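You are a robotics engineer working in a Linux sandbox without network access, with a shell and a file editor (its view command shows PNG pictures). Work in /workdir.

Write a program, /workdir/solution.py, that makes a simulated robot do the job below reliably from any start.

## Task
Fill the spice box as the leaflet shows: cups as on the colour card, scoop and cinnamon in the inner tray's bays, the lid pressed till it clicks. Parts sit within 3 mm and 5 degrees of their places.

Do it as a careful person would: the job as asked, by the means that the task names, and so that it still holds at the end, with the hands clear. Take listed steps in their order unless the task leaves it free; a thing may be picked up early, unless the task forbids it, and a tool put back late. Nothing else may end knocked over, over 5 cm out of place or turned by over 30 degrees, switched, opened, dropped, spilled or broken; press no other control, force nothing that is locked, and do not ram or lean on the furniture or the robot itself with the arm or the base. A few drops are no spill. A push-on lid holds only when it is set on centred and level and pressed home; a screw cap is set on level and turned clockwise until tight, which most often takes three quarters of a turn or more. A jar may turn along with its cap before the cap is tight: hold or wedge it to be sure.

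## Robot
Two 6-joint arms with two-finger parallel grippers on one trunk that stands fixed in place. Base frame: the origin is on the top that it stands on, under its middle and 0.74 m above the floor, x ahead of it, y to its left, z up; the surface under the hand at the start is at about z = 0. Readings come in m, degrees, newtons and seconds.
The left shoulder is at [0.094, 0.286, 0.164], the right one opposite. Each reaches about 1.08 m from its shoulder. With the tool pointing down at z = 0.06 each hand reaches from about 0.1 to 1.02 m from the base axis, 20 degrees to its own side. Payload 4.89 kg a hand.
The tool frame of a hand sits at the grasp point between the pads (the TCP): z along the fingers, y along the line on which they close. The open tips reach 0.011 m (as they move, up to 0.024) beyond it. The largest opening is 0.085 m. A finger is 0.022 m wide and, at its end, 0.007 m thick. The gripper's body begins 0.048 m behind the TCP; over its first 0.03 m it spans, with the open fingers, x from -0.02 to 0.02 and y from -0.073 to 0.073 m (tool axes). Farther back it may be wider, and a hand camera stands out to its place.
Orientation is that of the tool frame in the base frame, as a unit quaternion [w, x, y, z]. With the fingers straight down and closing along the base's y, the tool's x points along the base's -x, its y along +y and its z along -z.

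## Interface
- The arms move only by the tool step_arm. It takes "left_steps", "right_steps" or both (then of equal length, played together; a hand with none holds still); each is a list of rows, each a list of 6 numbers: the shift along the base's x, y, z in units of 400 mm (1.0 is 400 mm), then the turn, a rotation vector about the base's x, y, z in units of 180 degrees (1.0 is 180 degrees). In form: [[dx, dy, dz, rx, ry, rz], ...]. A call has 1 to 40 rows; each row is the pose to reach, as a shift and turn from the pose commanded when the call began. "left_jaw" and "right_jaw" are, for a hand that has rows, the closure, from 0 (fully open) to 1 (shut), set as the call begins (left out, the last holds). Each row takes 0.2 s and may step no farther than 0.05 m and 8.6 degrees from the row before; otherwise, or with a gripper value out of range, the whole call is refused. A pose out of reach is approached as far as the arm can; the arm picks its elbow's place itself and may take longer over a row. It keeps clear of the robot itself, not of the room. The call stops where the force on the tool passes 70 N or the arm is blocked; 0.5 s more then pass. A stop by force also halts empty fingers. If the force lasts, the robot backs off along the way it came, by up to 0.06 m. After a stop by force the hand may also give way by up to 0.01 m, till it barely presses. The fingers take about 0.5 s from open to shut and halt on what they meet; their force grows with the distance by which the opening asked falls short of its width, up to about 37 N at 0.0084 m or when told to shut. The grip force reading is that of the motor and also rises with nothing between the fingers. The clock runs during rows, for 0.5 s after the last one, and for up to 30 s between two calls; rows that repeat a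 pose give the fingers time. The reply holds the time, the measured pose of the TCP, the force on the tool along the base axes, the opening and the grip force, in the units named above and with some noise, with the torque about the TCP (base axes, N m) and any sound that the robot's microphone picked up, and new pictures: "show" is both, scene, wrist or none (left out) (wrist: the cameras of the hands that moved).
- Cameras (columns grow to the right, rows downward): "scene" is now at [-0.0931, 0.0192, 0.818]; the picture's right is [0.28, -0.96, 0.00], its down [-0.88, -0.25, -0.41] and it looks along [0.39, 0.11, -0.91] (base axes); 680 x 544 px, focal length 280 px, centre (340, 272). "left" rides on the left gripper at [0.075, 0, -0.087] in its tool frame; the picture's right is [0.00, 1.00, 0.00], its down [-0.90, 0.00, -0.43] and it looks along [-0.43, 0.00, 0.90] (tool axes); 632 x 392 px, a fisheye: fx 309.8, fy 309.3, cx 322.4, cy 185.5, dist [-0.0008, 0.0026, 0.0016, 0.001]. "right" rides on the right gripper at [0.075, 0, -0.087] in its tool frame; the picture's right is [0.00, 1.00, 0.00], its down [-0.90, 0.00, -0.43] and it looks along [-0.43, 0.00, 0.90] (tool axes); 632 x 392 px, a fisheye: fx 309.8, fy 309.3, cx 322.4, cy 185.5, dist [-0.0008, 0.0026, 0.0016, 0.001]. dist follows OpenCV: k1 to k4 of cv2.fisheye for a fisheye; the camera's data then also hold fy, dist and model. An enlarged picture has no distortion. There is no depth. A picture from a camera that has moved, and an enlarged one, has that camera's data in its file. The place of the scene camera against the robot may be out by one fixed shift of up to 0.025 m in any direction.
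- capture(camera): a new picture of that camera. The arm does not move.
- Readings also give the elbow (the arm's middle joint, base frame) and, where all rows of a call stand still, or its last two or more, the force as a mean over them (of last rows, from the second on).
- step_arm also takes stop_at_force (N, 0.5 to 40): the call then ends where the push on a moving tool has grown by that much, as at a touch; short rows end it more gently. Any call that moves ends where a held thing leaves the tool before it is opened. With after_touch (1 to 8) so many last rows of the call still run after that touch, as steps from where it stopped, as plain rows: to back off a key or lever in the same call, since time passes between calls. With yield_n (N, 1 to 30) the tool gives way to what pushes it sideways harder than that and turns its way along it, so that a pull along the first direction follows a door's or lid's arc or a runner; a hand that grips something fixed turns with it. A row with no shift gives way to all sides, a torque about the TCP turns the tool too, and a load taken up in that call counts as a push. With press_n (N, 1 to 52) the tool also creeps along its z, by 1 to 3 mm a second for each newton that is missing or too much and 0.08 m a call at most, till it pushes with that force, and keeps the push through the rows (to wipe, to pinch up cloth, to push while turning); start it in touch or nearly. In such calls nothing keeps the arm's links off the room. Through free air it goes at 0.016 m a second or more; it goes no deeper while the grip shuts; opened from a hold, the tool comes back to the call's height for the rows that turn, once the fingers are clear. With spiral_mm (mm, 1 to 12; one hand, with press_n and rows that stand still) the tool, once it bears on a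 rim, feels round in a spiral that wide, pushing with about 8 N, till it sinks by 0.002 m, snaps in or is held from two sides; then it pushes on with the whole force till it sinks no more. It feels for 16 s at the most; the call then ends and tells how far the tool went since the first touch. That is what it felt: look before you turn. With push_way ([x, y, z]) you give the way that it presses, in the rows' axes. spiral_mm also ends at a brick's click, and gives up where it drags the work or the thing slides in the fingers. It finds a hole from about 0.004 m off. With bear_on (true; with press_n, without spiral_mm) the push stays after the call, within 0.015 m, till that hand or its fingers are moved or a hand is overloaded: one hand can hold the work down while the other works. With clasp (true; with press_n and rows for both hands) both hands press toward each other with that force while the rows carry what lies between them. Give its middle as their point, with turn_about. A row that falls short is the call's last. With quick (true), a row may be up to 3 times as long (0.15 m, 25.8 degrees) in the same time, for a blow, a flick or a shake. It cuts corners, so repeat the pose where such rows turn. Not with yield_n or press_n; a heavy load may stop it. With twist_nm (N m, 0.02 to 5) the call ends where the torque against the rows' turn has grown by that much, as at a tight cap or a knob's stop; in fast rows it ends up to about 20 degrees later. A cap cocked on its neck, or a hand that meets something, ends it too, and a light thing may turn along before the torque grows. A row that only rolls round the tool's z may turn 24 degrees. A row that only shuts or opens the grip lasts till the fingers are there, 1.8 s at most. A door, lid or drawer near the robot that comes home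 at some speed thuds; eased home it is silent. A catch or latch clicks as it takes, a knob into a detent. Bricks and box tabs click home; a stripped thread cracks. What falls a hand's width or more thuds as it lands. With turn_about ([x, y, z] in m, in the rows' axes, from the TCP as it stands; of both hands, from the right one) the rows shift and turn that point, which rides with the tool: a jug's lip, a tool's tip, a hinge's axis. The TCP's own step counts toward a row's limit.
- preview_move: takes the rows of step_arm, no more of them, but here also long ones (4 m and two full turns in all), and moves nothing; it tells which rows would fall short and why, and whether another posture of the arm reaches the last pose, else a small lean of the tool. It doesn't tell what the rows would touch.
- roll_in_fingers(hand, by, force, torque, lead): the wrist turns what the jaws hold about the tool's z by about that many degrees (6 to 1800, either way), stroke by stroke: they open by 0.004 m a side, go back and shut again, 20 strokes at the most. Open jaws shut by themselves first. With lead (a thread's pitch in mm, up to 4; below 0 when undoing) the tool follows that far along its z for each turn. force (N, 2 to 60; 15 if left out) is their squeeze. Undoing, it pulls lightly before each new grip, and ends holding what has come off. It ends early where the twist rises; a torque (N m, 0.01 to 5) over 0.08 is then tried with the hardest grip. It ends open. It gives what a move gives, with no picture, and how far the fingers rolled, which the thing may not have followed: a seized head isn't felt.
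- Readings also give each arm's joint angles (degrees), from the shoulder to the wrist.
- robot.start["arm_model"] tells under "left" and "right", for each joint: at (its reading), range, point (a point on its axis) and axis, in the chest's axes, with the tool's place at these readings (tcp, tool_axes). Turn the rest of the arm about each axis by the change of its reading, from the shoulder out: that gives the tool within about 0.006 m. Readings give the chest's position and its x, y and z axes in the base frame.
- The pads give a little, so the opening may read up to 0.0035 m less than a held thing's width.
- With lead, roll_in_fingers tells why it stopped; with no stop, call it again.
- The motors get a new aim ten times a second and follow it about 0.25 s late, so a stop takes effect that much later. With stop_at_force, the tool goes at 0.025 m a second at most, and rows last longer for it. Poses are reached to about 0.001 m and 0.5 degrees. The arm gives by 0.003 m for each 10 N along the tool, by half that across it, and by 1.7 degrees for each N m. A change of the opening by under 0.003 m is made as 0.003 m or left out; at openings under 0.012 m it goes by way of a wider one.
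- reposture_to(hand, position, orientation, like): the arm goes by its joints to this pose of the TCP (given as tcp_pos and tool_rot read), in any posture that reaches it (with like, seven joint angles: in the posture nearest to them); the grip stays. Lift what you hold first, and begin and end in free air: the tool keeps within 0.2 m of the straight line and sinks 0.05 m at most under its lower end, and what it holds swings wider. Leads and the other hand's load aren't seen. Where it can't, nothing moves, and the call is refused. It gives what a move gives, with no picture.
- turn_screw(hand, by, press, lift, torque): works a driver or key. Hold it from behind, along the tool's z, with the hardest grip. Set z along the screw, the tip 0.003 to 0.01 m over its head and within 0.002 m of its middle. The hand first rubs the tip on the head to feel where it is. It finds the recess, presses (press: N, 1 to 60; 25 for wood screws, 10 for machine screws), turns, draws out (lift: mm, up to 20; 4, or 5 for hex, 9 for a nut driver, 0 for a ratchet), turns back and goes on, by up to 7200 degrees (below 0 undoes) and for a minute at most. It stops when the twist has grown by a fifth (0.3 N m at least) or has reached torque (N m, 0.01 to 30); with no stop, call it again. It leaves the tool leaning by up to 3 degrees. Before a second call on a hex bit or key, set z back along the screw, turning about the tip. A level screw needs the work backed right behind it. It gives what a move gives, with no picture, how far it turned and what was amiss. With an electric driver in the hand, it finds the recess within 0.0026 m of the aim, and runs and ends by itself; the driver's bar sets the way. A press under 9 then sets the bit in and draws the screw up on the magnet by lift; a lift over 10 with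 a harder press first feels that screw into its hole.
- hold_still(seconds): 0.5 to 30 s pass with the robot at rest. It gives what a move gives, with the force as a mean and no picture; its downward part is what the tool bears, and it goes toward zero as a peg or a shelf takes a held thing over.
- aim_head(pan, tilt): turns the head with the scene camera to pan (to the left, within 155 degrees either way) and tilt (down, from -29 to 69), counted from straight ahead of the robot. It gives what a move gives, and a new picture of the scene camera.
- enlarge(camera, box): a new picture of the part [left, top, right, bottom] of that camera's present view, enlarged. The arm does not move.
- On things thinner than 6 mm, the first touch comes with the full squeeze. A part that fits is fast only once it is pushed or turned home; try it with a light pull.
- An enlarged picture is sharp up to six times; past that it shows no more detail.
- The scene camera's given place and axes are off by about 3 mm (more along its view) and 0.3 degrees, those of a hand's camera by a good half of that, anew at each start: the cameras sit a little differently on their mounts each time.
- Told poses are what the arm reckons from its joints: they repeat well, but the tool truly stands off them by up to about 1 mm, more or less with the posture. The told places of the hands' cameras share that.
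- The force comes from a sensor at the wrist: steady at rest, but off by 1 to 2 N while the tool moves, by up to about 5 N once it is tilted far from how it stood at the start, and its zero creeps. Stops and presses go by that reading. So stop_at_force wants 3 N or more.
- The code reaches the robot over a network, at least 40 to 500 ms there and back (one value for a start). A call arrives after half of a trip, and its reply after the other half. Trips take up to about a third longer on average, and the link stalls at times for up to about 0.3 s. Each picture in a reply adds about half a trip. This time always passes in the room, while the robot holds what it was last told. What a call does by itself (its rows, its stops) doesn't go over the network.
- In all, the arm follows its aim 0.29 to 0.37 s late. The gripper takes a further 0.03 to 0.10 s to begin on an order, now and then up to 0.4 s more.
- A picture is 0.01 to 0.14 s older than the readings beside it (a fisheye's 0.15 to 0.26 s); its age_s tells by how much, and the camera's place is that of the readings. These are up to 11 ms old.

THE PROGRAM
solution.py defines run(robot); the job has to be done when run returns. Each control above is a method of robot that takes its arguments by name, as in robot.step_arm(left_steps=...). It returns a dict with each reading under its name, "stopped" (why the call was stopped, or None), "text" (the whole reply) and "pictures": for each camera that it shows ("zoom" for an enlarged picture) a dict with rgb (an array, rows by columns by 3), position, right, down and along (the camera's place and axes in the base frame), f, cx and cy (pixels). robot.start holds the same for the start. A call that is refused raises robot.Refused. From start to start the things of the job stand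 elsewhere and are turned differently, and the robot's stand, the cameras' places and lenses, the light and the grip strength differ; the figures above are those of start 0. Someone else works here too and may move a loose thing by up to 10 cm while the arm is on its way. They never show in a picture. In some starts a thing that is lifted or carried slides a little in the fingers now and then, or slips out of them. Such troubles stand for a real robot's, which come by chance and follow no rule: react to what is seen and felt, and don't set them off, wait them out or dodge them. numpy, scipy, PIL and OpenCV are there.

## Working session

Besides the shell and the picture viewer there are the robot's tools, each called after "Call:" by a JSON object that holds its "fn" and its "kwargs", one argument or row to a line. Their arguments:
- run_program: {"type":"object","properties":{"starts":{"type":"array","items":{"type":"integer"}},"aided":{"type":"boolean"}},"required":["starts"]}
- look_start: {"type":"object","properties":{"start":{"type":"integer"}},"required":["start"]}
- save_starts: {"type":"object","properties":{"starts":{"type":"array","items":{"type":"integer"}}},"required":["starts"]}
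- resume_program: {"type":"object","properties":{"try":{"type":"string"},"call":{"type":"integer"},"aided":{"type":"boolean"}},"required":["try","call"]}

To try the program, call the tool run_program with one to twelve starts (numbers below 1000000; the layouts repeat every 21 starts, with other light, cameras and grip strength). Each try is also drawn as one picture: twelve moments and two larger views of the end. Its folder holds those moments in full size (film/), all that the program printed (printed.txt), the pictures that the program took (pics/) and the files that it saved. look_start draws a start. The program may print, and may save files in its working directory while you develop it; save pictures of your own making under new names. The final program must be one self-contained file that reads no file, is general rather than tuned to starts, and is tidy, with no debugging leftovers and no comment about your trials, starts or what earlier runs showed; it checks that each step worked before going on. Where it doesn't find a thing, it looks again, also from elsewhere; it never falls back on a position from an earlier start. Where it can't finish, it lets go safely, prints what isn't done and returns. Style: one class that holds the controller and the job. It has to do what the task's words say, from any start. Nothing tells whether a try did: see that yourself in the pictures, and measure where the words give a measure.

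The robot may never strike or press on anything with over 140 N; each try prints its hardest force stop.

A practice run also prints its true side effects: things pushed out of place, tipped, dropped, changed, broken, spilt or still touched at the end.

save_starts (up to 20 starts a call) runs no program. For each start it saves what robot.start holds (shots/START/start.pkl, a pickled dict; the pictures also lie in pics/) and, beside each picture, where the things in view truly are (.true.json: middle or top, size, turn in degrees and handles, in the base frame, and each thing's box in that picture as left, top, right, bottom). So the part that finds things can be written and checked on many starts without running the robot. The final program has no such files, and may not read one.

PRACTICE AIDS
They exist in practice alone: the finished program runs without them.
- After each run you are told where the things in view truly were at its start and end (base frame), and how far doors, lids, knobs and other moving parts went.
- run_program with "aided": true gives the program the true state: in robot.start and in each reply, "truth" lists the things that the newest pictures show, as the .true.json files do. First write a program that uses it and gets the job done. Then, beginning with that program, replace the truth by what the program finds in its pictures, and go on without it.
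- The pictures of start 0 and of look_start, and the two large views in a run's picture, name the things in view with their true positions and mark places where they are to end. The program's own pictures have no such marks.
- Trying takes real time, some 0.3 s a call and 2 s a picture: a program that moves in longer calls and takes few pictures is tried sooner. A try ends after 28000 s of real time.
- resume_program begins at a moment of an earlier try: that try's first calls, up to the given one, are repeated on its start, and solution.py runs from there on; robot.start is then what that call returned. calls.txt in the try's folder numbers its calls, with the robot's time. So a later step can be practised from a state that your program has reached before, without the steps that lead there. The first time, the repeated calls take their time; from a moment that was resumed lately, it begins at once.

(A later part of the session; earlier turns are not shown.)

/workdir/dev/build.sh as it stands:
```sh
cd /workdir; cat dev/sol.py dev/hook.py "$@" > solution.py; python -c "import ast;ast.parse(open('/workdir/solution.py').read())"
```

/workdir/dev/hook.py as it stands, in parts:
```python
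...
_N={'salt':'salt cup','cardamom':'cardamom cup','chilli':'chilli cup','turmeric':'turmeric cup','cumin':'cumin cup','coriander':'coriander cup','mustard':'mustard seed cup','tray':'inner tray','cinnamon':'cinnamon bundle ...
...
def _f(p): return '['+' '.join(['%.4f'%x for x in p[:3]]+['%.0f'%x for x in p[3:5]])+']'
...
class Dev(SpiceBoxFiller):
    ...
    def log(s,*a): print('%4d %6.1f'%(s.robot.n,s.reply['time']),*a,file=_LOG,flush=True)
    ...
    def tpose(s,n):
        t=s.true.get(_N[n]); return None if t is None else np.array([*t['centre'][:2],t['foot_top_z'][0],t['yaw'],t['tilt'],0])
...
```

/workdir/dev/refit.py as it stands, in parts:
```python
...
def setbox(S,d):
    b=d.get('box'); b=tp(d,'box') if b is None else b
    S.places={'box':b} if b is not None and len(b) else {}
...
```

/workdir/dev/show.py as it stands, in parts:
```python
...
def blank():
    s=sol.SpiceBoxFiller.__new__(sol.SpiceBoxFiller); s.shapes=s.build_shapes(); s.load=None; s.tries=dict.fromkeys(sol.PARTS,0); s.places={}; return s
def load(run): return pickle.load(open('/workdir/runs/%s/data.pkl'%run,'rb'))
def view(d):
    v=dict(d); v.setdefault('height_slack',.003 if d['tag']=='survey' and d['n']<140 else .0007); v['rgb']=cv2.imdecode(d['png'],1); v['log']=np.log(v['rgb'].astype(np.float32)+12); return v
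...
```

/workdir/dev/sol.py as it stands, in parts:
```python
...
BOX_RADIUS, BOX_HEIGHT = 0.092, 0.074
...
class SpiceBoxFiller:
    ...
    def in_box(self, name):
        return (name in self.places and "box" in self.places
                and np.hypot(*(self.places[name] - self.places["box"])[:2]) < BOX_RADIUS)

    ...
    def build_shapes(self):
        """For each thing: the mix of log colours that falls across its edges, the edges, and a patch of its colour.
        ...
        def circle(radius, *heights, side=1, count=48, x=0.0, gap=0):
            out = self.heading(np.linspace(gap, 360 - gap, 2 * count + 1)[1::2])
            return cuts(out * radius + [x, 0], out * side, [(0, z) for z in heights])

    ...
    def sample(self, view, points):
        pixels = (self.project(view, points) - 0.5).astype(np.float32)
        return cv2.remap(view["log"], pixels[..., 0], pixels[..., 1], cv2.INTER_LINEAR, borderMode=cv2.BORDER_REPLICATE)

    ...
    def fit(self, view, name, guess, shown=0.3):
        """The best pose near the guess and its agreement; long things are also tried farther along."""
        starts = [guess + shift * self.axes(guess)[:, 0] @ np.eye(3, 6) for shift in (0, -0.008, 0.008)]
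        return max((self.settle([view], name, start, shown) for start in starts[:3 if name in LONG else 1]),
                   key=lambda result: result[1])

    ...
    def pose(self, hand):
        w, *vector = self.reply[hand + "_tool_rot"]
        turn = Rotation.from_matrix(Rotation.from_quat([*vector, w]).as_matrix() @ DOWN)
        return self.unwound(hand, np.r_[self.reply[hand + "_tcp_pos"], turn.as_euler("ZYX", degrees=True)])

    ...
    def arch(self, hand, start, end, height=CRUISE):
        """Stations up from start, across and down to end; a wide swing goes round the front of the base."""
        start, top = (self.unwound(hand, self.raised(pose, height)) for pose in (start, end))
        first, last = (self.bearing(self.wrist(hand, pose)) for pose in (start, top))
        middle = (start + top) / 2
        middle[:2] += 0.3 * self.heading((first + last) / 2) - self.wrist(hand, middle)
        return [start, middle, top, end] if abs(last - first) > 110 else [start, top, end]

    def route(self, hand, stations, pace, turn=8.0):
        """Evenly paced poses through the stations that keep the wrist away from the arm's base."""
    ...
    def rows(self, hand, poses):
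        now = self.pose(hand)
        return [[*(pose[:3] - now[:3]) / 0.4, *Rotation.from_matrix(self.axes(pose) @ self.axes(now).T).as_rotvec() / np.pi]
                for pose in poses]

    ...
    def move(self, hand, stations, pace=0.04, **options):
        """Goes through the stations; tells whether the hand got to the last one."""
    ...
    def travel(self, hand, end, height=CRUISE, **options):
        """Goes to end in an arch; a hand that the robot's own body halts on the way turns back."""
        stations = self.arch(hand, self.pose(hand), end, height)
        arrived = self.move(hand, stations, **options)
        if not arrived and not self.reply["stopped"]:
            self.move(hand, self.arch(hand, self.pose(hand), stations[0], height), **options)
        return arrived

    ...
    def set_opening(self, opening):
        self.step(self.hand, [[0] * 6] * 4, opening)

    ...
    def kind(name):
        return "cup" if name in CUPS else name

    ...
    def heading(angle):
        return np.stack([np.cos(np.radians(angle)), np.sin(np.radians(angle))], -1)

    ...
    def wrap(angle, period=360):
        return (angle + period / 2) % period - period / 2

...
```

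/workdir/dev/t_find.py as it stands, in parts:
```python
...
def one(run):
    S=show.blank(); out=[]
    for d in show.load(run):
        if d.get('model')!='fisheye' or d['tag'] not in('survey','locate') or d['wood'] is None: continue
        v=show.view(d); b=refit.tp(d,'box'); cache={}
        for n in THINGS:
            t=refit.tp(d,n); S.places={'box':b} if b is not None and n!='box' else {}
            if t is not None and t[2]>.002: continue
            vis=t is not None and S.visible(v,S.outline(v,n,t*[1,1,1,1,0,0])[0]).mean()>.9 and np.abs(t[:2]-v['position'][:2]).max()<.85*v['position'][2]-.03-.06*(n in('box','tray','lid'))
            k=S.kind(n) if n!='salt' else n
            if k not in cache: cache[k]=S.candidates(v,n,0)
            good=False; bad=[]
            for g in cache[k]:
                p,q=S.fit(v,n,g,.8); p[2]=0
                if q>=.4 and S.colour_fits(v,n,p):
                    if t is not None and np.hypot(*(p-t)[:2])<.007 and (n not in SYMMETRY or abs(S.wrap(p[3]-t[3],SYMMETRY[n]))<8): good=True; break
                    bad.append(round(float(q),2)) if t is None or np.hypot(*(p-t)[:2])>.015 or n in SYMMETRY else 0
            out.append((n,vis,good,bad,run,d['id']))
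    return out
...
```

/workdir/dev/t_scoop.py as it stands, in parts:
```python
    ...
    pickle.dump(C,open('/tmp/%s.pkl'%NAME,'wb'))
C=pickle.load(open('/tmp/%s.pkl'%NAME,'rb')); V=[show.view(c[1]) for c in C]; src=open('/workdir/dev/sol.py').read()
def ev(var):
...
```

```bash
cd /workdir; cp dev/sol.py /tmp/new.py; sed -i 's/for n in THINGS:/for n in THINGS if not os.environ.get("N") else os.environ["N"].split():/' dev/t_find.py; for m in "(-0.5, 1.3, 0)" "(0, 1.6, -1)" "(0.3, 1.3, -1)" "(0, 1.3, -0.7)"; do sed "s/\"scoop\": ((0.3, 1.3, -1),/\"scoop\": ($m,/" /tmp/new.py > dev/sol.py; echo $m; N=scoop python dev/t_find.py '024_*' '022_*' 2>&1 | cut -c1-300; done; cp /tmp/new.py dev/sol.py
```

```text
(-0.5, 1.3, 0)
scoop 69 found 61 missed [('start56', 0), ('start49', 0), ('start50', 86), ('start50', 87), ('start45', 0), ('start38', 8), ('start24', 0), ('start11', 0)] false 2 [(0.66, 'start39', 15), (0.77, 'start38', 8)]
(0, 1.6, -1)
scoop 69 found 61 missed [('start56', 0), ('start59', 8), ('start44', 9), ('start49', 0), ('start45', 0), ('start38', 8), ('start24', 0), ('start11', 0)] false 2 [(0.52, 'start38', 8), (0.64, 'start39', 15)]
(0.3, 1.3, -1)
scoop 69 found 61 missed [('start56', 0), ('start59', 8), ('start44', 9), ('start49', 0), ('start45', 0), ('start55', 89), ('start24', 0), ('start11', 0)] false 1 [(0.63, 'start39', 15)]
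(0, 1.3, -0.7)
Still running in the background as job /tmp/bash_jobs.1000/2a075b4cdd52 (pid 7342).
```

```bash
cd /workdir; kill -- -$(cat /tmp/bash_jobs.1000/2a075b4cdd52/pid) 2>/dev/null; sleep 1; cp /tmp/new.py dev/sol.py; grep -n '"scoop": ((' dev/sol.py; cat > dev/inject2.py <<'E'

# ---- dev: lets the cinnamon and the scoop drop over the box, several times
_Dev=Dev
class Dev(_Dev):
    rng=None; res=()
    def carry(s,leave):
        n=s.load['name']
        if s.rng is None:
            s.rng=np.random.default_rng(int(abs(s.robot.start['left_tcp_pos'][0]*1e4+s.robot.start['right_tcp_pos'][1]*1e7))+1)
            s.todo=['cinnamon']*2+['scoop']*2; s.res=[]
        if n not in s.todo or sys._getframe(1).f_code.co_name!='place' or np.hypot(*(leave-s.places['box'])[:2])>.1 or s.in_box(n): return super().carry(leave)
        s.todo.remove(n); hand,start=s.hand,s.pose(s.hand); s.tries[n]=0
        height=BOX_HEIGHT+0.016+s.load['hand'][2]-s.load['thing'][2]
        s.move(hand,[start+[0,0,.012,0,0,0]],.006)
        P=s.route(hand,s.arch(hand,s.pose(hand),np.r_[leave[:2],height,leave[3:]],height),.008)
        over=[i for i,p in enumerate(P) if i>2 and np.hypot(*(p-s.places['box'])[:2])<.085]
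        k=over[int(s.rng.random()*len(over))]
        if not s.travel(hand,P[k],height): return False
        s.set_opening(s.load['grip']['free']); s.set_opening(s.load['grip']['hold'])
        t=s.true[_N[n]]; d=np.hypot(*(np.array(t['centre'][:2])-s.tpose('box')[:2])); s.log('INJECT',n,_f(P[k]),t['centre'],t['yaw'],'tilt',t['tilt'],t['foot_top_z'],'from box %.3f'%d); s.res.append('%s r%d T%d z%d'%(n[:4],d*1e3,t['tilt'],t['centre'][2]*1e3)); return False
    def score(s): return super().score()+' | '+'; '.join(s.res)
E
sh dev/build.sh dev/inject2.py
```

```text
570:            "scoop": ((0.3, 1.3, -1), [lines(0.0135, 0, 0.040, 0.011, 90, [(0, 0.0125), (0, 0.006)]),
```

Call:
{"fn": "run_program", "kwargs": {
  "starts": [49,55,25,42,44,45,57,58],
  "aided": true
}}

```text
start 49: the program ran to its end; ended at 865 s after 706 calls; force stops 0; side effects: none; picture: runs/027_start49/film.png
truly, at the start (base frame, m): spice box middle [0.222, 0.11, 0.037], turned 174.0 degrees; salt cup middle [0.44, 0.535, 0.019], turned -162.0 degrees; turmeric cup middle [0.344, 0.559, 0.019], turned 97.0 degrees; chilli cup middle [0.454, 0.426, 0.019], turned -149.0 degrees; cardamom cup middle [0.261, 0.449, 0.019], turned 42.0 degrees; mustard seed cup middle [0.125, 0.263, 0.019], turned 8.0 degrees; coriander cup middle [0.343, 0.287, 0.019], turned -58.0 degrees; cumin cup middle [0.199, 0.348, 0.019], turned -81.0 degrees; inner tray middle [0.459, -0.257, 0.014], turned -101.0 degrees; spice scoop middle [0.191, -0.171, 0.007], turned -35.0 degrees; cinnamon bundle middle [0.175, -0.064, 0.009], turned 122.0 degrees; spice box lid middle [0.453, -0.016, 0.02], turned -99.0 degrees; colour card middle [0.682, -0.035, 0.124], turned -90.0 degrees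; spice box leaflet middle [0.662, 0.356, 0.133], turned -90.0 degrees
truly, at the end (base frame, m): spice box middle [0.222, 0.11, 0.037], turned 174.0 degrees; salt cup middle [0.222, 0.109, 0.023], turned -161.0 degrees; turmeric cup middle [0.163, 0.11, 0.023], turned 97.0 degrees; chilli cup middle [0.192, 0.057, 0.023], turned -179.0 degrees; cardamom cup middle [0.252, 0.059, 0.023], turned 41.0 degrees; mustard seed cup middle [0.282, 0.109, 0.023], turned 55.0 degrees; coriander cup middle [0.251, 0.161, 0.023], turned -58.0 degrees; cumin cup middle [0.193, 0.16, 0.023], turned -95.0 degrees; inner tray middle [0.223, 0.11, 0.056], turned -90.0 degrees; spice scoop middle [0.18, 0.11, 0.052], turned -90.0 degrees; cinnamon bundle middle [0.266, 0.11, 0.052], turned 90.0 degrees; spice box lid middle [0.222, 0.11, 0.082], turned -99.0 degrees
The spice box is filled and its lid has clicked shut.
END 1.0 0.5 2.0 0.0 1.2 0.5 1.4 1.0/0 1.8/0T118 0.2/0 0.0 | cinn r45 T22 z56; cinn r52 T118 z56; scoo r59 T3 z57; scoo r42 T0 z52 {'tray': 3}

start 55: the program ran to its end; ended at 818 s after 518 calls; force stops 0; side effects: none; picture: runs/027_start55/film.png
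truly, at the start (base frame, m): spice box middle [0.292, 0.069, 0.037], turned -94.0 degrees; salt cup middle [0.116, 0.096, 0.019], turned -130.0 degrees; turmeric cup middle [0.25, 0.566, 0.019], turned -161.0 degrees; chilli cup middle [0.445, 0.477, 0.019], turned 159.0 degrees; cardamom cup middle [0.382, 0.265, 0.019], turned -107.0 degrees; mustard seed cup middle [0.073, 0.213, 0.019], turned -19.0 degrees; coriander cup middle [0.415, 0.371, 0.019], turned -66.0 degrees; cumin cup middle [0.469, 0.145, 0.019], turned 98.0 degrees; inner tray middle [0.174, -0.155, 0.014], turned -99.0 degrees; spice scoop middle [0.487, -0.287, 0.007], turned 115.0 degrees; cinnamon bundle middle [0.316, -0.183, 0.009], turned -71.0 degrees; spice box lid middle [0.473, -0.04, 0.02], turned -90.0 degrees; colour card middle [0.682, -0.085, 0.124], turned -90.0 degrees; spice box leaflet middle [0.649, 0.333, 0.133], turned -89.0 degrees
truly, at the end (base frame, m): spice box middle [0.292, 0.07, 0.037], turned -94.0 degrees; salt cup middle [0.292, 0.069, 0.023], turned -100.0 degrees; turmeric cup middle [0.233, 0.069, 0.023], turned 169.0 degrees; chilli cup middle [0.263, 0.018, 0.023], turned 159.0 degrees; cardamom cup middle [0.323, 0.018, 0.023], turned -107.0 degrees; mustard seed cup middle [0.352, 0.07, 0.023], turned 27.0 degrees; coriander cup middle [0.321, 0.122, 0.023], turned -21.0 degrees; cumin cup middle [0.262, 0.121, 0.023], turned 69.0 degrees; inner tray middle [0.292, 0.071, 0.056], turned -90.0 degrees; spice scoop middle [0.25, 0.07, 0.052], turned -90.0 degrees; cinnamon bundle middle [0.335, 0.07, 0.054], turned -90.0 degrees; spice box lid middle [0.292, 0.07, 0.082], turned -90.0 degrees
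The spice box is filled and its lid has clicked shut.
END 1.0 1.8 1.0 1.0 0.5 1.0 1.0 1.0/0 0.8/0 0.2/0 0.0 | cinn r43 T0 z54; scoo r40 T8 z57; scoo r47 T4 z54 {}

start 25: the program ran to its end; ended at 1296 s after 873 calls; force stops 0; side effects: none; picture: runs/027_start25/film.png
truly, at the start (base frame, m): spice box middle [0.298, 0.1, 0.037], turned -90.0 degrees; salt cup middle [0.294, 0.276, 0.019], turned 70.0 degrees; turmeric cup middle [0.257, 0.591, 0.019], turned -16.0 degrees; chilli cup middle [0.421, 0.422, 0.019], turned -140.0 degrees; cardamom cup middle [0.445, 0.283, 0.019], turned -105.0 degrees; mustard seed cup middle [0.31, 0.434, 0.019], turned -102.0 degrees; coriander cup middle [0.196, 0.332, 0.019], turned 116.0 degrees; cumin cup middle [0.143, 0.199, 0.019], turned 125.0 degrees; inner tray middle [0.206, -0.146, 0.014], turned 175.0 degrees; spice scoop middle [0.251, -0.312, 0.007], turned 100.0 degrees; cinnamon bundle middle [0.515, -0.26, 0.009], turned -24.0 degrees; spice box lid middle [0.447, -0.089, 0.02], turned -94.0 degrees; colour card middle [0.682, -0.085, 0.124], turned -90.0 degrees; spice box leaflet middle [0.644, 0.299, 0.133], turned -85.0 degrees
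truly, at the end (base frame, m): spice box middle [0.295, 0.1, 0.037], turned -89.0 degrees; salt cup middle [0.296, 0.101, 0.023], turned 72.0 degrees; turmeric cup middle [0.236, 0.099, 0.023], turned -16.0 degrees; chilli cup middle [0.265, 0.048, 0.023], turned -153.0 degrees; cardamom cup middle [0.325, 0.049, 0.023], turned -119.0 degrees; mustard seed cup middle [0.354, 0.101, 0.023], turned -101.0 degrees; coriander cup middle [0.325, 0.152, 0.023], turned 57.0 degrees; cumin cup middle [0.266, 0.152, 0.023], turned 125.0 degrees; inner tray middle [0.297, 0.102, 0.056], turned -90.0 degrees; spice scoop middle [0.255, 0.1, 0.052], turned -90.0 degrees; cinnamon bundle middle [0.339, 0.1, 0.052], turned 90.0 degrees; spice box lid middle [0.295, 0.1, 0.082], turned -94.0 degrees
The spice box is filled and its lid has clicked shut.
END 1.4 0.5 1.0 1.0 1.0 1.0 1.0 2.8/0 1.8/0T118 2.2/0 0.0 | cinn r49 T117 z56; cinn r45 T118 z52; scoo r43 T4 z54; scoo r40 T0 z52 {'tray': 5, 'cinn': 3}

start 42: the program ran to its end; ended at 880 s after 704 calls; force stops 0; side effects: none; picture: runs/027_start42/film.png
truly, at the start (base frame, m): spice box middle [0.273, 0.119, 0.037], turned -95.0 degrees; salt cup middle [0.455, 0.379, 0.019], turned 13.0 degrees; turmeric cup middle [0.439, 0.511, 0.019], turned 155.0 degrees; chilli cup middle [0.466, 0.179, 0.019], turned -10.0 degrees; cardamom cup middle [0.294, 0.419, 0.019], turned -36.0 degrees; mustard seed cup middle [0.466, 0.278, 0.019], turned 59.0 degrees; coriander cup middle [0.251, 0.31, 0.019], turned -68.0 degrees; inner tray middle [0.175, -0.142, 0.014], turned 11.0 degrees; spice scoop middle [0.479, -0.249, 0.007], turned 157.0 degrees; cinnamon bundle middle [0.424, -0.153,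 0.009], turned -165.0 degrees; spice box lid middle [0.473, 0.01, 0.02], turned -90.0 degrees; spice box leaflet middle [0.662, 0.347, 0.133], turned -89.0 degrees; colour card middle [0.682, -0.035, 0.124], turned -90.0 degrees
truly, at the end (base frame, m): spice box middle [0.273, 0.12, 0.037], turned -95.0 degrees; salt cup middle [0.274, 0.119, 0.023], turned 13.0 degrees; turmeric cup middle [0.214, 0.12, 0.023], turned 155.0 degrees; chilli cup middle [0.244, 0.068, 0.023], turned -10.0 degrees; cardamom cup middle [0.303, 0.068, 0.023], turned -35.0 degrees; mustard seed cup middle [0.333, 0.12, 0.023], turned 75.0 degrees; coriander cup middle [0.304, 0.17, 0.023], turned -83.0 degrees; cumin cup middle [0.244, 0.172, 0.023], turned 87.0 degrees; inner tray middle [0.274, 0.119, 0.056], turned 90.0 degrees; spice scoop middle [0.231, 0.119, 0.052], turned -91.0 degrees; cinnamon bundle middle [0.317, 0.119, 0.054], turned 90.0 degrees; spice box lid middle [0.273, 0.12, 0.082], turned -90.0 degrees
The spice box is filled and its lid has clicked shut.
END 1.4 1.0 1.0 0.0 1.0 1.9 1.0 1.4/0 2.1/0 1.0/-1 0.0 | cinn r63 T28 z70; cinn r44 T5 z57; scoo r38 T5 z55 {'scoo': 3}

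start 44: the program ran to its end; ended at 972 s after 622 calls; force stops 0; side effects: none; picture: runs/027_start44/film.png
truly, at the start (base frame, m): spice box middle [0.206, 0.13, 0.037], turned 168.0 degrees; salt cup middle [0.39, 0.125, 0.019], turned -56.0 degrees; turmeric cup middle [0.292, 0.567, 0.019], turned -151.0 degrees; chilli cup middle [0.439, 0.248, 0.019], turned 149.0 degrees; cardamom cup middle [0.388, 0.457, 0.019], turned 83.0 degrees; mustard seed cup middle [0.31, 0.362, 0.019], turned 167.0 degrees; coriander cup middle [0.21, 0.349, 0.019], turned -106.0 degrees; cumin cup middle [0.216, 0.464, 0.019], turned 110.0 degrees; inner tray middle [0.176, -0.117, 0.014], turned 85.0 degrees; spice scoop middle [0.238, -0.351, 0.007], turned -44.0 degrees; cinnamon bundle middle [0.398, -0.24, 0.009], turned -16.0 degrees; spice box lid middle [0.456, -0.043, 0.02], turned -92.0 degrees; colour card middle [0.682, -0.085, 0.124], turned -90.0 degrees; spice box leaflet middle [0.64, 0.294, 0.133], turned -87.0 degrees
truly, at the end (base frame, m): spice box middle [0.158, 0.194, 0.037], turned 169.0 degrees; salt cup middle [0.158, 0.194, 0.023], turned -57.0 degrees; turmeric cup middle [0.099, 0.194, 0.023], turned -150.0 degrees; chilli cup middle [0.127, 0.143, 0.023], turned 149.0 degrees; cardamom cup middle [0.188, 0.143, 0.023], turned 68.0 degrees; mustard seed cup middle [0.217, 0.194, 0.023], turned -178.0 degrees; coriander cup middle [0.188, 0.246, 0.023], turned -136.0 degrees; cumin cup middle [0.128, 0.245, 0.023], turned 125.0 degrees; inner tray middle [0.16, 0.194, 0.056], turned 90.0 degrees; spice scoop middle [0.117, 0.194, 0.052], turned -91.0 degrees; cinnamon bundle middle [0.2, 0.194, 0.054],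 turned -90.0 degrees; spice box lid middle [0.158, 0.194, 0.082], turned -92.0 degrees
The spice box is filled and its lid has clicked shut.
END 0.0 0.5 1.5 0.0 0.5 1.0 0.0 2.0/0 0.2/0 1.2/-1 0.0 | cinn r42 T0 z54; scoo r61 T29 z65; scoo r41 T4 z54 {}

start 45: the program ran to its end; ended at 944 s after 755 calls; force stops 0; side effects: none; picture: runs/027_start45/film.png
truly, at the start (base frame, m): spice box middle [0.286, 0.109, 0.037], turned -88.0 degrees; salt cup middle [0.372, 0.453, 0.019], turned 177.0 degrees; turmeric cup middle [0.218, 0.413, 0.019], turned 118.0 degrees; chilli cup middle [0.478, 0.461, 0.019], turned 154.0 degrees; cardamom cup middle [0.475, 0.188, 0.019], turned 65.0 degrees; mustard seed cup middle [0.442, 0.327, 0.019], turned -73.0 degrees; coriander cup middle [0.242, 0.309, 0.019], turned 54.0 degrees; cumin cup middle [0.126, 0.27, 0.019], turned -46.0 degrees; inner tray middle [0.167, -0.106, 0.014], turned -85.0 degrees; spice scoop middle [0.093, -0.267, 0.007], turned 4.0 degrees; cinnamon bundle middle [0.374, -0.291, 0.009], turned -83.0 degrees; spice box lid middle [0.455, -0.119, 0.02], turned -91.0 degrees; colour card middle [0.682, -0.085, 0.124], turned -90.0 degrees
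truly, at the end (base frame, m): spice box middle [0.285, 0.109, 0.037], turned -89.0 degrees; salt cup middle [0.287, 0.108, 0.023], turned 177.0 degrees; turmeric cup middle [0.227, 0.108, 0.023], turned 115.0 degrees; chilli cup middle [0.257, 0.058, 0.023], turned -162.0 degrees; cardamom cup middle [0.315, 0.058, 0.023], turned 35.0 degrees; mustard seed cup middle [0.346, 0.109, 0.023], turned -73.0 degrees; coriander cup middle [0.316, 0.159, 0.023], turned -23.0 degrees; cumin cup middle [0.257, 0.161, 0.023], turned -32.0 degrees; inner tray middle [0.286, 0.11, 0.056], turned -90.0 degrees; spice scoop middle [0.245, 0.11, 0.052], turned -90.0 degrees; cinnamon bundle middle [0.328, 0.11, 0.054], turned -90.0 degrees; spice box lid middle [0.285, 0.109, 0.082], turned -91.0 degrees
The spice box is filled and its lid has clicked shut.
END 2.2 0.5 1.5 1.4 1.8 1.9 2.0 1.4/0 1.3/0 2.4/0 0.0 | cinn r59 T7 z59; cinn r51 T8 z59; scoo r44 T5 z55; scoo r54 T0 z57 {'tray': 3}

start 57: the program ran to its end; ended at 631 s after 493 calls; force stops 0; side effects: none; picture: runs/027_start57/film.png
truly, at the start (base frame, m): spice box middle [0.237, 0.152, 0.037], turned -91.0 degrees; salt cup middle [0.195, 0.31, 0.019], turned -118.0 degrees; turmeric cup middle [0.312, 0.522, 0.019], turned -26.0 degrees; chilli cup middle [0.196, 0.402, 0.019], turned 127.0 degrees; cardamom cup middle [0.373, 0.614, 0.019], turned -74.0 degrees; mustard seed cup middle [0.289, 0.385, 0.019], turned -152.0 degrees; coriander cup middle [0.427, 0.312, 0.019], turned 119.0 degrees; cumin cup middle [0.173, 0.51, 0.019], turned -105.0 degrees; inner tray middle [0.192, -0.095, 0.014], turned 173.0 degrees; spice scoop middle [0.043, -0.258, 0.007], turned 179.0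 degrees; cinnamon bundle middle [0.283, -0.28, 0.009], turned 150.0 degrees; spice box lid middle [0.423, 0.01, 0.02], turned -90.0 degrees; colour card middle [0.632, -0.035, 0.124], turned -90.0 degrees; spice box leaflet middle [0.6, 0.388, 0.133], turned -96.0 degrees
truly, at the end (base frame, m): spice box middle [0.237, 0.152, 0.037], turned -91.0 degrees; salt cup middle [0.238, 0.152, 0.023], turned -163.0 degrees; turmeric cup middle [0.179, 0.153, 0.023], turned -27.0 degrees; chilli cup middle [0.208, 0.101, 0.023], turned -143.0 degrees; cardamom cup middle [0.267, 0.101, 0.023], turned -117.0 degrees; mustard seed cup middle [0.297, 0.152, 0.023], turned -152.0 degrees; coriander cup middle [0.267, 0.204, 0.023], turned 120.0 degrees; cumin cup middle [0.208, 0.204, 0.023], turned -103.0 degrees; inner tray middle [0.238, 0.151, 0.056], turned -90.0 degrees; spice scoop middle [0.043, -0.258, 0.007], turned 179.0 degrees; cinnamon bundle middle [0.306, 0.155, 0.059], turned 91.0 degrees; spice box lid middle [0.423, 0.01, 0.02], turned -90.0 degrees
Stopped: no hand can get at the cinnamon. Not done: cinnamon, scoop, lid.
END 1.0 0.5 0.5 1.4 1.0 1.0 1.0 1.4/0 27.0/1T24 437.2/-91 234.0 | cinn r44 T5 z57; cinn r69 T24 z59 {}

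start 58: the program ran to its end; ended at 1474 s after 900 calls; force stops 0; side effects: none; picture: runs/027_start58/film.png
truly, at the start (base frame, m): spice box middle [0.28, 0.027, 0.037], turned -101.0 degrees; salt cup middle [0.35, 0.196, 0.019], turned 26.0 degrees; turmeric cup middle [0.356, 0.385, 0.019], turned -62.0 degrees; chilli cup middle [0.347, 0.277, 0.019], turned 90.0 degrees; cardamom cup middle [0.236, 0.43, 0.019], turned -27.0 degrees; mustard seed cup middle [0.409, 0.507, 0.019], turned -16.0 degrees; coriander cup middle [0.193, 0.336, 0.019], turned 24.0 degrees; cumin cup middle [0.462, 0.115, 0.019], turned 52.0 degrees; inner tray middle [0.242, -0.212, 0.014], turned -20.0 degrees; spice scoop middle [0.22, -0.411, 0.007], turned 23.0 degrees; cinnamon bundle middle [0.196, -0.501, 0.009], turned -94.0 degrees; spice box lid middle [0.473, -0.14, 0.02], turned -90.0 degrees; colour card middle [0.682, -0.185, 0.124], turned -90.0 degrees; spice box leaflet middle [0.646, 0.207, 0.133], turned -96.0 degrees
truly, at the end (base frame, m): spice box middle [0.284, 0.026, 0.037], turned -100.0 degrees; salt cup middle [0.285, 0.026, 0.023], turned 27.0 degrees; turmeric cup middle [0.225, 0.025, 0.023], turned -61.0 degrees; chilli cup middle [0.256, -0.026, 0.023], turned 76.0 degrees; cardamom cup middle [0.316, -0.025, 0.023], turned 14.0 degrees; mustard seed cup middle [0.344, 0.028, 0.023], turned -15.0 degrees; coriander cup middle [0.312, 0.078, 0.023], turned -40.0 degrees; cumin cup middle [0.254, 0.076, 0.023], turned 53.0 degrees; inner tray middle [0.285, 0.028, 0.056], turned -90.0 degrees; spice scoop middle [0.125, -0.069, 0.007], turned -63.0 degrees; cinnamon bundle middle [0.328, 0.028, 0.054],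 turned 90.0 degrees; spice box lid middle [0.473, -0.14, 0.02], turned -90.0 degrees; colour card middle [0.682, -0.185, 0.124], turned -90.0 degrees
Stopped: the scoop cannot be found. Not done: scoop, lid.
END 1.0 2.5 1.8 1.0 1.2 1.8 2.2 2.2/0 2.7/0 150.6/27T179 251.5 | cinn r47 T5 z58; cinn r55 T8 z59; scoo r49 T7 z56 {'cori': 3, 'tray': 7}
```

```bash
cd /workdir; cat dev/rel.py; python dev/rel.py '027_*' 2>&1 | tail -20
```

```text
# errors of inspect fits relative to the holder's fit, against truth
import sys,glob,os; sys.path.insert(0,'/workdir/dev')
import show,refit,numpy as np,sol
np.set_printoptions(precision=2,suppress=True,linewidth=200)
S=show.blank(); A={}
for g in sys.argv[1:]:
  for p in sorted(glob.glob('/workdir/runs/'+g)):
    if not os.path.exists(p+'/data.pkl'): continue
    last={}
    for d in show.load(os.path.basename(p)):
        F={f[1]:f for f in d['fits'] if f[0]=='inspect'}
        for n,h in [('scoop','tray'),('cinnamon','tray'),('tray','box'),('scoop','box'),('cinnamon','box')]+[(c,'box') for c in sol.CUPS]:
            if n in F and h in F and F[n][5]>.45: last[n,h]=d,F
    for (n,h),(d,F) in last.items():
        v=show.view(d); refit.setbox(S,d); e=[]
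        for k in (n,h):
            t=refit.tp(d,k); e.append(None if t is None or t[4]>2 else (S.fit(v,k,F[k][2],.45)[0]-t))
        if e[0] is None or e[1] is None: continue
        A.setdefault((S.kind(n),h),[]).append(np.r_[(e[0]-e[1])[:3]*1e3,S.wrap(e[0][3],180) if n in sol.SYMMETRY else 0,(v['position']-refit.tp(d,'box')[:3])[:2]*1e3])
for k,a in A.items(): a=np.array(a); print(k,len(a),'mean',a.mean(0),'std',a.std(0),'max',np.hypot(*a[:,:2].T).max().round(1))
('cup', 'box') 56 mean [-0.26  0.12 -0.2   0.   -0.62 -0.72] std [0.35 0.39 0.24 0.   1.61 1.93] max 1.3
('tray', 'box') 8 mean [-0.75  0.11 -0.19 -0.04  0.11 -1.07] std [0.35 0.41 0.12 0.22 1.28 1.94] max 1.4
('scoop', 'tray') 6 mean [-0.15 -0.12  0.41  0.21  0.07 -1.47] std [0.53 0.17 0.09 0.23 1.13 2.01] max 1.1
('scoop', 'box') 6 mean [-0.85  0.09  0.25  0.21  0.07 -1.47] std [0.42 0.4  0.14 0.23 1.13 2.01] max 1.6
('cinnamon', 'tray') 5 mean [ 0.32 -0.14  0.4  -0.08  0.7  -0.92] std [0.54 0.23 0.07 0.21 1.14 1.44] max 0.9
('cinnamon', 'box') 5 mean [-0.36 -0.15  0.25 -0.08  0.7  -0.92] std [0.33 0.38 0.07 0.21 1.14 1.44] max 1.1
```

```bash
cd /workdir; grep -n -A200 "INJECT scoop" runs/027_start58/log.txt | grep -v "fit #" | cut -c1-190 | head -60
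```

```text
292: 719 1100.8 INJECT scoop [0.2445 -0.0182 0.1232 -81 20] [0.244, -0.004, 0.056] -82.0 tilt 7 [0.044, 0.067] from box 0.050
293- 719 1100.8 SET ASIDE
294- 719 1100.8   let go [0.2448 -0.0178 0.1230 -82 20] F [0.2, 0.1, -0.9] w 0.0
295- 721 1104.2   PLACE FAILED
296- 721 1104.2 LOCATE scoop
297- 737 1123.9   fallen scoop views #165 54 q 0.84 [0.2442 -0.0057 0.0504 278 -6] q 0.26 [0.2976 0.0138 0.0512 301 21] found
298- 737 1123.9   LOCATED scoop [0.2442 -0.0057 0.0504 278 -6] roll 0 askew true ([0.244, -0.004, 0.056], -82.0, 7)
300- 742 1136.7   inspect tray(0.6 1.4 0.2d) cinn(0.6 0.5 -0.2d) scoo(1.1 -31.5 8.3d)
301- 744 1136.7 PICK scoop right w 0.012 [0.2442 -0.0051 0.0821 98 11]
304- 752 1150.3   picked True w 0.0119 dz 0.4
305- 752 1150.3   to [0.1425 -0.0419 0.0316 143 5] spot
306- 754 1152.6   STOP stopped in row 9 (right hand): the held thing left the tool; the commanded  [0.1426, -0.0414, 0.1325] [-0.1, 0.8, 0.2] 0.0
307- 754 1152.6   HEARD thud
308- 754 1155.4 SET ASIDE
309- 754 1155.4   let go [0.1426 -0.0414 0.1325 144 5] F [-0.1, 0.8, 0.2] w 0.0
310- 756 1158.8   PLACE FAILED
311- 756 1158.8 LOCATE scoop
312- 773 1178.7   fallen scoop views #173 216 q 0.49 [0.1257 -0.0715 -0.0019 296 -7] q 0.32 [0.2975 0.0009 0.0646 288 -27] NOT FOUND
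```

```bash
cd /workdir; cat dev/show.py | head -40; cat dev/refit.py | head -20; cat > dev/t_rim.py <<'E'
# unrolled rim of the box in inspect views that show the tray
import sys,glob,os; sys.path.insert(0,'/workdir/dev')
import show,refit,numpy as np,sol,cv2
S=show.blank(); rows=[]
for r in sys.argv[1:]:
    D=[d for d in show.load(r) if any(f[0]=='inspect' and f[1]=='tray' and f[5]>.8 for f in d['fits'])]; d=D[0]
    v=show.view(d); b=[f for f in d['fits'] if f[1]=='box'][0][4]; t=[f for f in d['fits'] if f[1]=='tray'][0][4]
    for c,z,r0,r1 in((b,b[2]+.074,.085,.097),(t,t[2]+.010,.079,.092)):
        a=np.linspace(-180,180,1200); R=np.arange(r1,r0,-.0001)
        P=np.concatenate([c[:2]+R[:,None,None]*S.heading(a),np.full((len(R),len(a),1),z)],-1)
        im=np.clip(np.exp(S.sample(v,P))-12,0,255).astype(np.uint8)
        for q in ((.0918,) if c is b else (.0877,.0825)): im[int(round((r1-q)/.0001)),::6]=(255,0,0)
        rows.append(im); rows.append(np.zeros((4,1200,3),np.uint8))
cv2.imwrite('pics/rim.png',np.vstack(rows)[...,::-1])
E
python dev/t_rim.py 027_start49 027_start44 027_start55
```

```text
# usage: show.py run out cols id id ...   draws logged views with their fits
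import sys,pickle,cv2,numpy as np
sys.path.insert(0,'/workdir/dev')
import sol
def blank():
    s=sol.SpiceBoxFiller.__new__(sol.SpiceBoxFiller); s.shapes=s.build_shapes(); s.load=None; s.tries=dict.fromkeys(sol.PARTS,0); s.places={}; return s
def load(run): return pickle.load(open('/workdir/runs/%s/data.pkl'%run,'rb'))
def view(d):
    v=dict(d); v.setdefault('height_slack',.003 if d['tag']=='survey' and d['n']<140 else .0007); v['rgb']=cv2.imdecode(d['png'],1); v['log']=np.log(v['rgb'].astype(np.float32)+12); return v
def draw(s,v,fits,k=1.0):
    im=cv2.resize(v['rgb'][...,::-1].copy(),None,fx=k,fy=k,interpolation=cv2.INTER_CUBIC)
    for n,p in fits:
        pts=s.outline(v,n,p)[0]; vis=s.visible(v,pts)
        for (x,y),o in zip(s.project(v,pts)*k,vis):
            cv2.circle(im,(int(x*16-8),int(y*16-8)),14,(255,0,255) if o else (255,128,0),-1,cv2.LINE_AA,4)
    cv2.putText(im,'#%d %s'%(v['id'],v['tag']),(4,16),0,.55,(0,0,255),2); return im
def sheet(ims,cols,out):
    h=max(i.shape[0] for i in ims); w=max(i.shape[1] for i in ims)
    S=np.zeros((h*-(-len(ims)//cols),w*cols,3),np.uint8)
    for j,i in enumerate(ims): S[j//cols*h:j//cols*h+i.shape[0],j%cols*w:j%cols*w+i.shape[1]]=i
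    cv2.imwrite(out,S)
if __name__=='__main__':
    s=blank(); D=load(sys.argv[1]); ims=[]
    for i in sys.argv[4:]:
        v=view(D[int(i.rstrip('r'))]); ims.append(draw(s,v,[] if i[-1]=='r' else [(f[1],f[4]) for f in v['fits']][-9:],min(1,632/v['rgb'].shape[1])))
    sheet(ims,int(sys.argv[3]),sys.argv[2])
# refit.py names runs... : repeats logged fits with the present sol.py, prints errors against truth (box-relative where possible)
import sys,glob,os; sys.path.insert(0,'/workdir/dev')
import show,numpy as np,sol
N={'salt':'salt cup','cardamom':'cardamom cup','chilli':'chilli cup','turmeric':'turmeric cup','cumin':'cumin cup','coriander':'coriander cup','mustard':'mustard seed cup','tray':'inner tray','cinnamon':'cinnamon bundle','scoop':'spice scoop','lid':'spice box lid','box':'spice box'}
def tp(d,n):
    for t in d['truth'] or []:
        if t['name']==N[n]: return np.array([*t['centre'][:2],t['foot_top_z'][0],t['yaw'],t['tilt'],0])
def cases(names,runs,whos=None):
    for r in runs:
        for p in sorted(glob.glob('/workdir/runs/'+r)):
            if not os.path.exists(p+'/data.pkl'): continue
            for d in show.load(os.path.basename(p)):
                fs=[f for f in d['fits'] if f[1] in names and (whos is None or f[0] in whos)]
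                if fs:
                    v=show.view(d)
                    for f in fs: yield os.path.basename(p),d,v,f
def setbox(S,d):
    b=d.get('box'); b=tp(d,'box') if b is None else b
    S.places={'box':b} if b is not None and len(b) else {}
if __name__=='__main__':
```

View /workdir/pics/rim.png

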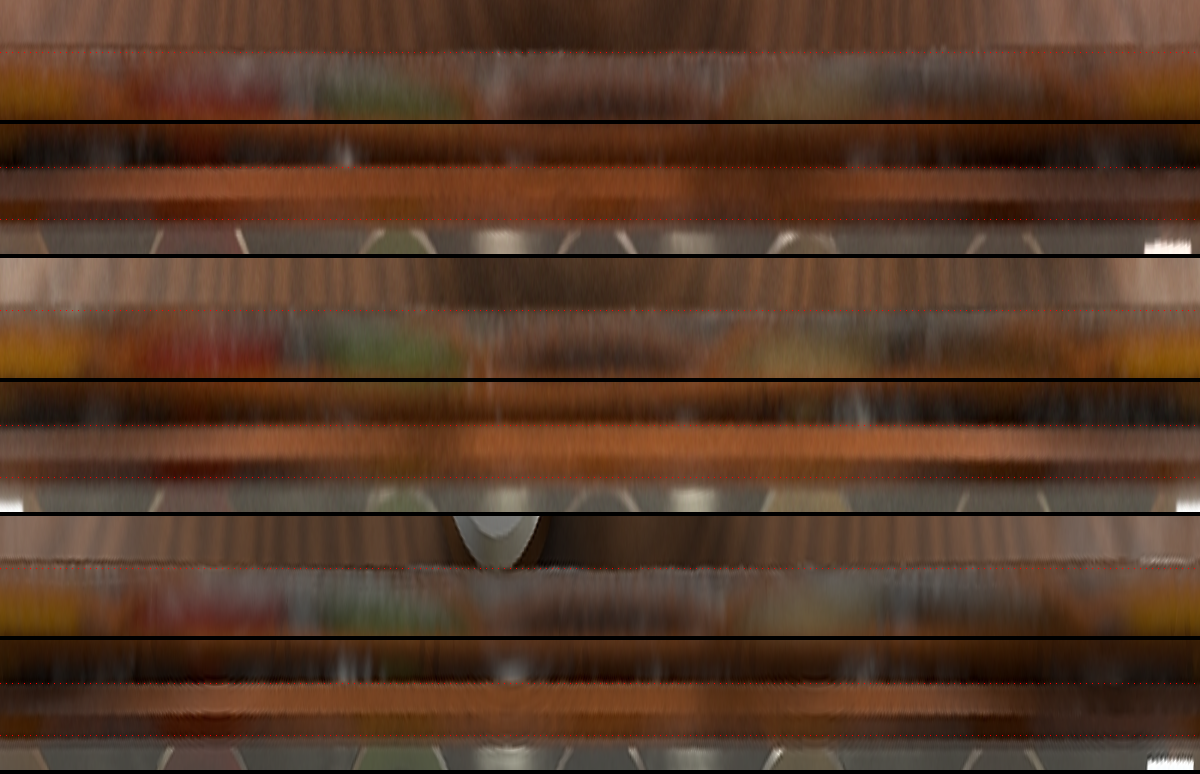

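```bash
cd /workdir; cat > dev/t_edge.py <<'E'
# variants of sol.py against the last inspect views: errors relative to the box's fit
import sys,glob,os,pickle,types; sys.path.insert(0,'/workdir/dev')
import show,refit,numpy as np,sol
from multiprocessing import Pool
np.set_printoptions(precision=2,suppress=True,linewidth=200)
if not os.path.exists('/tmp/edge.pkl'):
    C=[]
    for g in ('022_*','024_*','026_*','027_*'):
        for p in sorted(glob.glob('/workdir/runs/'+g)):
            last={}
            for d in show.load(os.path.basename(p)):
                F={f[1]:f for f in d['fits'] if f[0]=='inspect' and f[5]>.45}
                if 'box' in F: last['lid' if 'lid' in F else 'tray' if 'tray' in F else 'cups']=d,F
            C+=last.values()
    pickle.dump(C,open('/tmp/edge.pkl','wb'))
C=pickle.load(open('/tmp/edge.pkl','rb')); src=open('/workdir/dev/sol.py').read()
def ev(var):
    s=src
    for a,b in var: assert a in s,a; s=s.replace(a,b)
    m=types.ModuleType('m'); exec(s,m.__dict__); S=m.SpiceBoxFiller.__new__(m.SpiceBoxFiller); S.shapes=S.build_shapes(); A={}
    for d,F in C:
        v=show.view(d); refit.setbox(S,d); b,q=S.fit(v,'box',F['box'][2],.45); eb=b-refit.tp(d,'box'); A.setdefault('box'+('+lid' if 'lid' in F else '+tray' if 'tray' in F else ''),[]).append([*eb[:3]*1e3,0,q])
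        for n in F:
            t=refit.tp(d,n)
            if n=='box' or t is None or t[4]>2: continue
            p,q=S.fit(v,n,F[n][2],.45); A.setdefault(S.kind(n) if n!='salt' else n,[]).append([*(p-t-eb)[:3]*1e3,S.wrap(p[3]-t[3],180) if n in sol.SYMMETRY else 0,q])
    return str([b[:90] for a,b in var])+''.join('\n   %-9s n%3d mean %s std %s qmin %.2f'%(k,len(a),np.mean(a,0),np.std(a,0)[:4],np.min(a,0)[4]) for k,a in sorted(A.items()))
exec(open(sys.argv[1]).read())
with Pool(2) as P:
    for r in P.map(ev,VARS): print(r)
E
cat > /tmp/v2.py <<'E'
F='fall = -5 * ndimage.gaussian_filter1d(profile @ self.shapes[name]["mix"], 2.5, order=1)'
VARS=[[],[(F,'L=np.exp(profile); fall = -5 * ndimage.gaussian_filter1d((L/L.mean(1,keepdims=True)) @ self.shapes[name]["mix"], 2.5, order=1)')],
[(F,'L=np.exp(profile); fall = -5 * (ndimage.gaussian_filter1d(L,2.5,1,order=1)/ndimage.gaussian_filter1d(L,10,1)) @ self.shapes[name]["mix"]')]]
E
time python dev/t_edge.py /tmp/v2.py
```

```text
[]
   box       n 43 mean [0.11 0.12 0.21 0.   0.99] std [0.75 0.89 0.13 0.  ] qmin 0.89
   box+tray  n 43 mean [ 0.48  0.04 -0.16  0.    0.68] std [0.66 0.9  0.2  0.  ] qmin 0.52
   cinnamon  n 33 mean [-0.44  0.06  0.24  0.03  0.94] std [0.38 0.43 0.19 0.31] qmin 0.75
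   cup       n252 mean [-0.22  0.04 -0.07  0.    0.84] std [0.39 0.4  0.2  0.  ] qmin 0.70
   salt      n 42 mean [-0.19 -0.07 -0.61  0.    0.88] std [0.41 0.35 0.13 0.  ] qmin 0.81
   scoop     n 30 mean [-0.92  0.02  0.24  0.13  0.98] std [0.4 0.4 0.2 0.3] qmin 0.90
   tray      n 43 mean [-0.63  0.12 -0.18  0.01  0.95] std [0.33 0.4  0.17 0.25] qmin 0.91
['L=np.exp(profile); fall = -5 * ndimage.gaussian_filter1d((L/L.mean(1,keepdims=True)) @ sel']
   box       n 43 mean [0.03 0.16 0.02 0.   0.99] std [0.76 0.89 0.13 0.  ] qmin 0.89
   box+tray  n 43 mean [ 0.45  0.06 -0.21  0.    0.68] std [0.66 0.9  0.21 0.  ] qmin 0.56
   cinnamon  n 33 mean [-0.37  0.04  0.33  0.03  0.94] std [0.36 0.43 0.2  0.31] qmin 0.83
   cup       n252 mean [-0.17  0.02  0.28  0.    0.83] std [0.4  0.41 0.18 0.  ] qmin 0.69
   salt      n 42 mean [-0.12 -0.09 -0.46  0.    0.79] std [0.41 0.34 0.15 0.  ] qmin 0.72
   scoop     n 30 mean [-1.29  0.03  0.27 -0.9   0.83] std [0.46 0.39 0.2  0.43] qmin 0.73
   tray      n 43 mean [-0.64  0.1  -0.38  0.01  0.94] std [0.34 0.39 0.17 0.24] qmin 0.90
['L=np.exp(profile); fall = -5 * (ndimage.gaussian_filter1d(L,2.5,1,order=1)/ndimage.gaussia']
   box       n 43 mean [0.08 0.14 0.13 0.   0.99] std [0.75 0.89 0.13 0.  ] qmin 0.89
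   box+tray  n 43 mean [ 0.48  0.05 -0.18  0.    0.68] std [0.66 0.9  0.2  0.  ] qmin 0.53
   cinnamon  n 33 mean [-0.44  0.05  0.26  0.04  0.95] std [0.37 0.43 0.19 0.32] qmin 0.83
   cup       n252 mean [-0.2   0.02  0.08  0.    0.83] std [0.39 0.4  0.18 0.  ] qmin 0.69
   salt      n 42 mean [-0.16 -0.08 -0.53  0.    0.82] std [0.4  0.35 0.14 0.  ] qmin 0.74
   scoop     n 30 mean [-1.05  0.04  0.26 -0.19  0.91] std [0.39 0.39 0.19 0.38] qmin 0.81
   tray      n 43 mean [-0.66  0.12 -0.24  0.    0.95] std [0.34 0.4  0.16 0.24] qmin 0.90
real	0m21.107s
user	0m27.158s
sys	0m1.706s
```

```bash
cd /workdir; sed -i 's/for k,a in sorted(A.items()))$/for k,a in sorted(A.items()) if k in KEYS)/' dev/t_edge.py; cat > /tmp/v2.py <<'E'
B='"box": ((-1, 0, 1), [circle(0.0918, BOX_HEIGHT, count=120)])'
KEYS=('box','box+tray','tray','cup')
VARS=[[(B,'"box": (%s, [circle(%s, BOX_HEIGHT, count=120)])'%(m,r))] for m,r in [('(-2, 2, 0)',.0918),('(0,-2,2)',.0918),('(-1.2,0,1)',.0918),('(-1.4,0,1)',.0918),('(-0.8,0,1)',.0918),('(-1,0,1)',.0915)]]
E
time python dev/t_edge.py /tmp/v2.py
```

```text
['"box": ((-2, 2, 0), [circle(0.0918, BOX_HEIGHT, count=120)])']
   box       n 43 mean [0.06 0.11 0.15 0.   1.  ] std [0.75 0.89 0.13 0.  ] qmin 0.97
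   box+tray  n 43 mean [ 0.5   0.04 -0.19  0.    0.66] std [0.66 0.9  0.2  0.  ] qmin 0.52
   cup       n252 mean [-0.17  0.04 -0.    0.    0.84] std [0.39 0.4  0.2  0.  ] qmin 0.70
   tray      n 43 mean [-0.65  0.12 -0.14  0.01  0.95] std [0.34 0.39 0.19 0.25] qmin 0.91
['"box": ((0,-2,2), [circle(0.0918, BOX_HEIGHT, count=120)])']
   box       n 43 mean [0.17 0.12 0.26 0.   0.93] std [0.75 0.88 0.13 0.  ] qmin 0.87
   box+tray  n 43 mean [ 0.46  0.05 -0.13  0.    0.7 ] std [0.65 0.91 0.19 0.  ] qmin 0.53
   cup       n252 mean [-0.28  0.03 -0.12  0.    0.84] std [0.39 0.41 0.2  0.  ] qmin 0.70
   tray      n 43 mean [-0.6   0.1  -0.2   0.01  0.95] std [0.33 0.39 0.16 0.25] qmin 0.91
['"box": ((-1.2,0,1), [circle(0.0918, BOX_HEIGHT, count=120)])']
   box       n 43 mean [0.08 0.12 0.27 0.   0.99] std [0.76 0.89 0.14 0.  ] qmin 0.90
   box+tray  n 43 mean [ 0.5   0.04 -0.18  0.    0.65] std [0.67 0.91 0.21 0.  ] qmin 0.51
   cup       n252 mean [-0.19  0.03 -0.13  0.    0.84] std [0.39 0.4  0.21 0.  ] qmin 0.70
   tray      n 43 mean [-0.64  0.12 -0.15  0.01  0.95] std [0.33 0.41 0.17 0.25] qmin 0.91
['"box": ((-1.4,0,1), [circle(0.0918, BOX_HEIGHT, count=120)])']
   box       n 43 mean [0.03 0.13 0.33 0.   0.98] std [0.76 0.89 0.17 0.  ] qmin 0.88
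   box+tray  n 43 mean [ 0.51  0.04 -0.19  0.    0.59] std [0.7  0.91 0.21 0.  ] qmin 0.47
   cup       n252 mean [-0.14  0.02 -0.19  0.    0.84] std [0.39 0.4  0.23 0.  ] qmin 0.70
   tray      n 43 mean [-0.66  0.12 -0.14  0.01  0.95] std [0.35 0.41 0.16 0.25] qmin 0.91
['"box": ((-0.8,0,1), [circle(0.0918, BOX_HEIGHT, count=120)])']
   box       n 43 mean [0.13 0.11 0.16 0.   0.99] std [0.75 0.88 0.13 0.  ] qmin 0.89
   box+tray  n 43 mean [ 0.45  0.05 -0.13  0.    0.69] std [0.65 0.9  0.19 0.  ] qmin 0.56
   cup       n252 mean [-0.24  0.04 -0.01  0.    0.84] std [0.39 0.4  0.2  0.  ] qmin 0.70
   tray      n 43 mean [-0.6   0.11 -0.2   0.01  0.95] std [0.34 0.39 0.18 0.25] qmin 0.91
['"box": ((-1,0,1), [circle(0.0915, BOX_HEIGHT, count=120)])']
   box       n 43 mean [0.12 0.13 0.86 0.   0.99] std [0.75 0.89 0.13 0.  ] qmin 0.89
   box+tray  n 43 mean [0.57 0.04 0.36 0.   0.68] std [0.67 0.9  0.19 0.  ] qmin 0.52
   cup       n252 mean [-0.22  0.03 -0.72  0.    0.84] std [0.39 0.41 0.2  0.  ] qmin 0.70
   tray      n 43 mean [-0.72  0.12 -0.7   0.01  0.95] std [0.34 0.4  0.17 0.25] qmin 0.91
real	0m24.005s
user	0m46.093s
sys	0m0.582s
```

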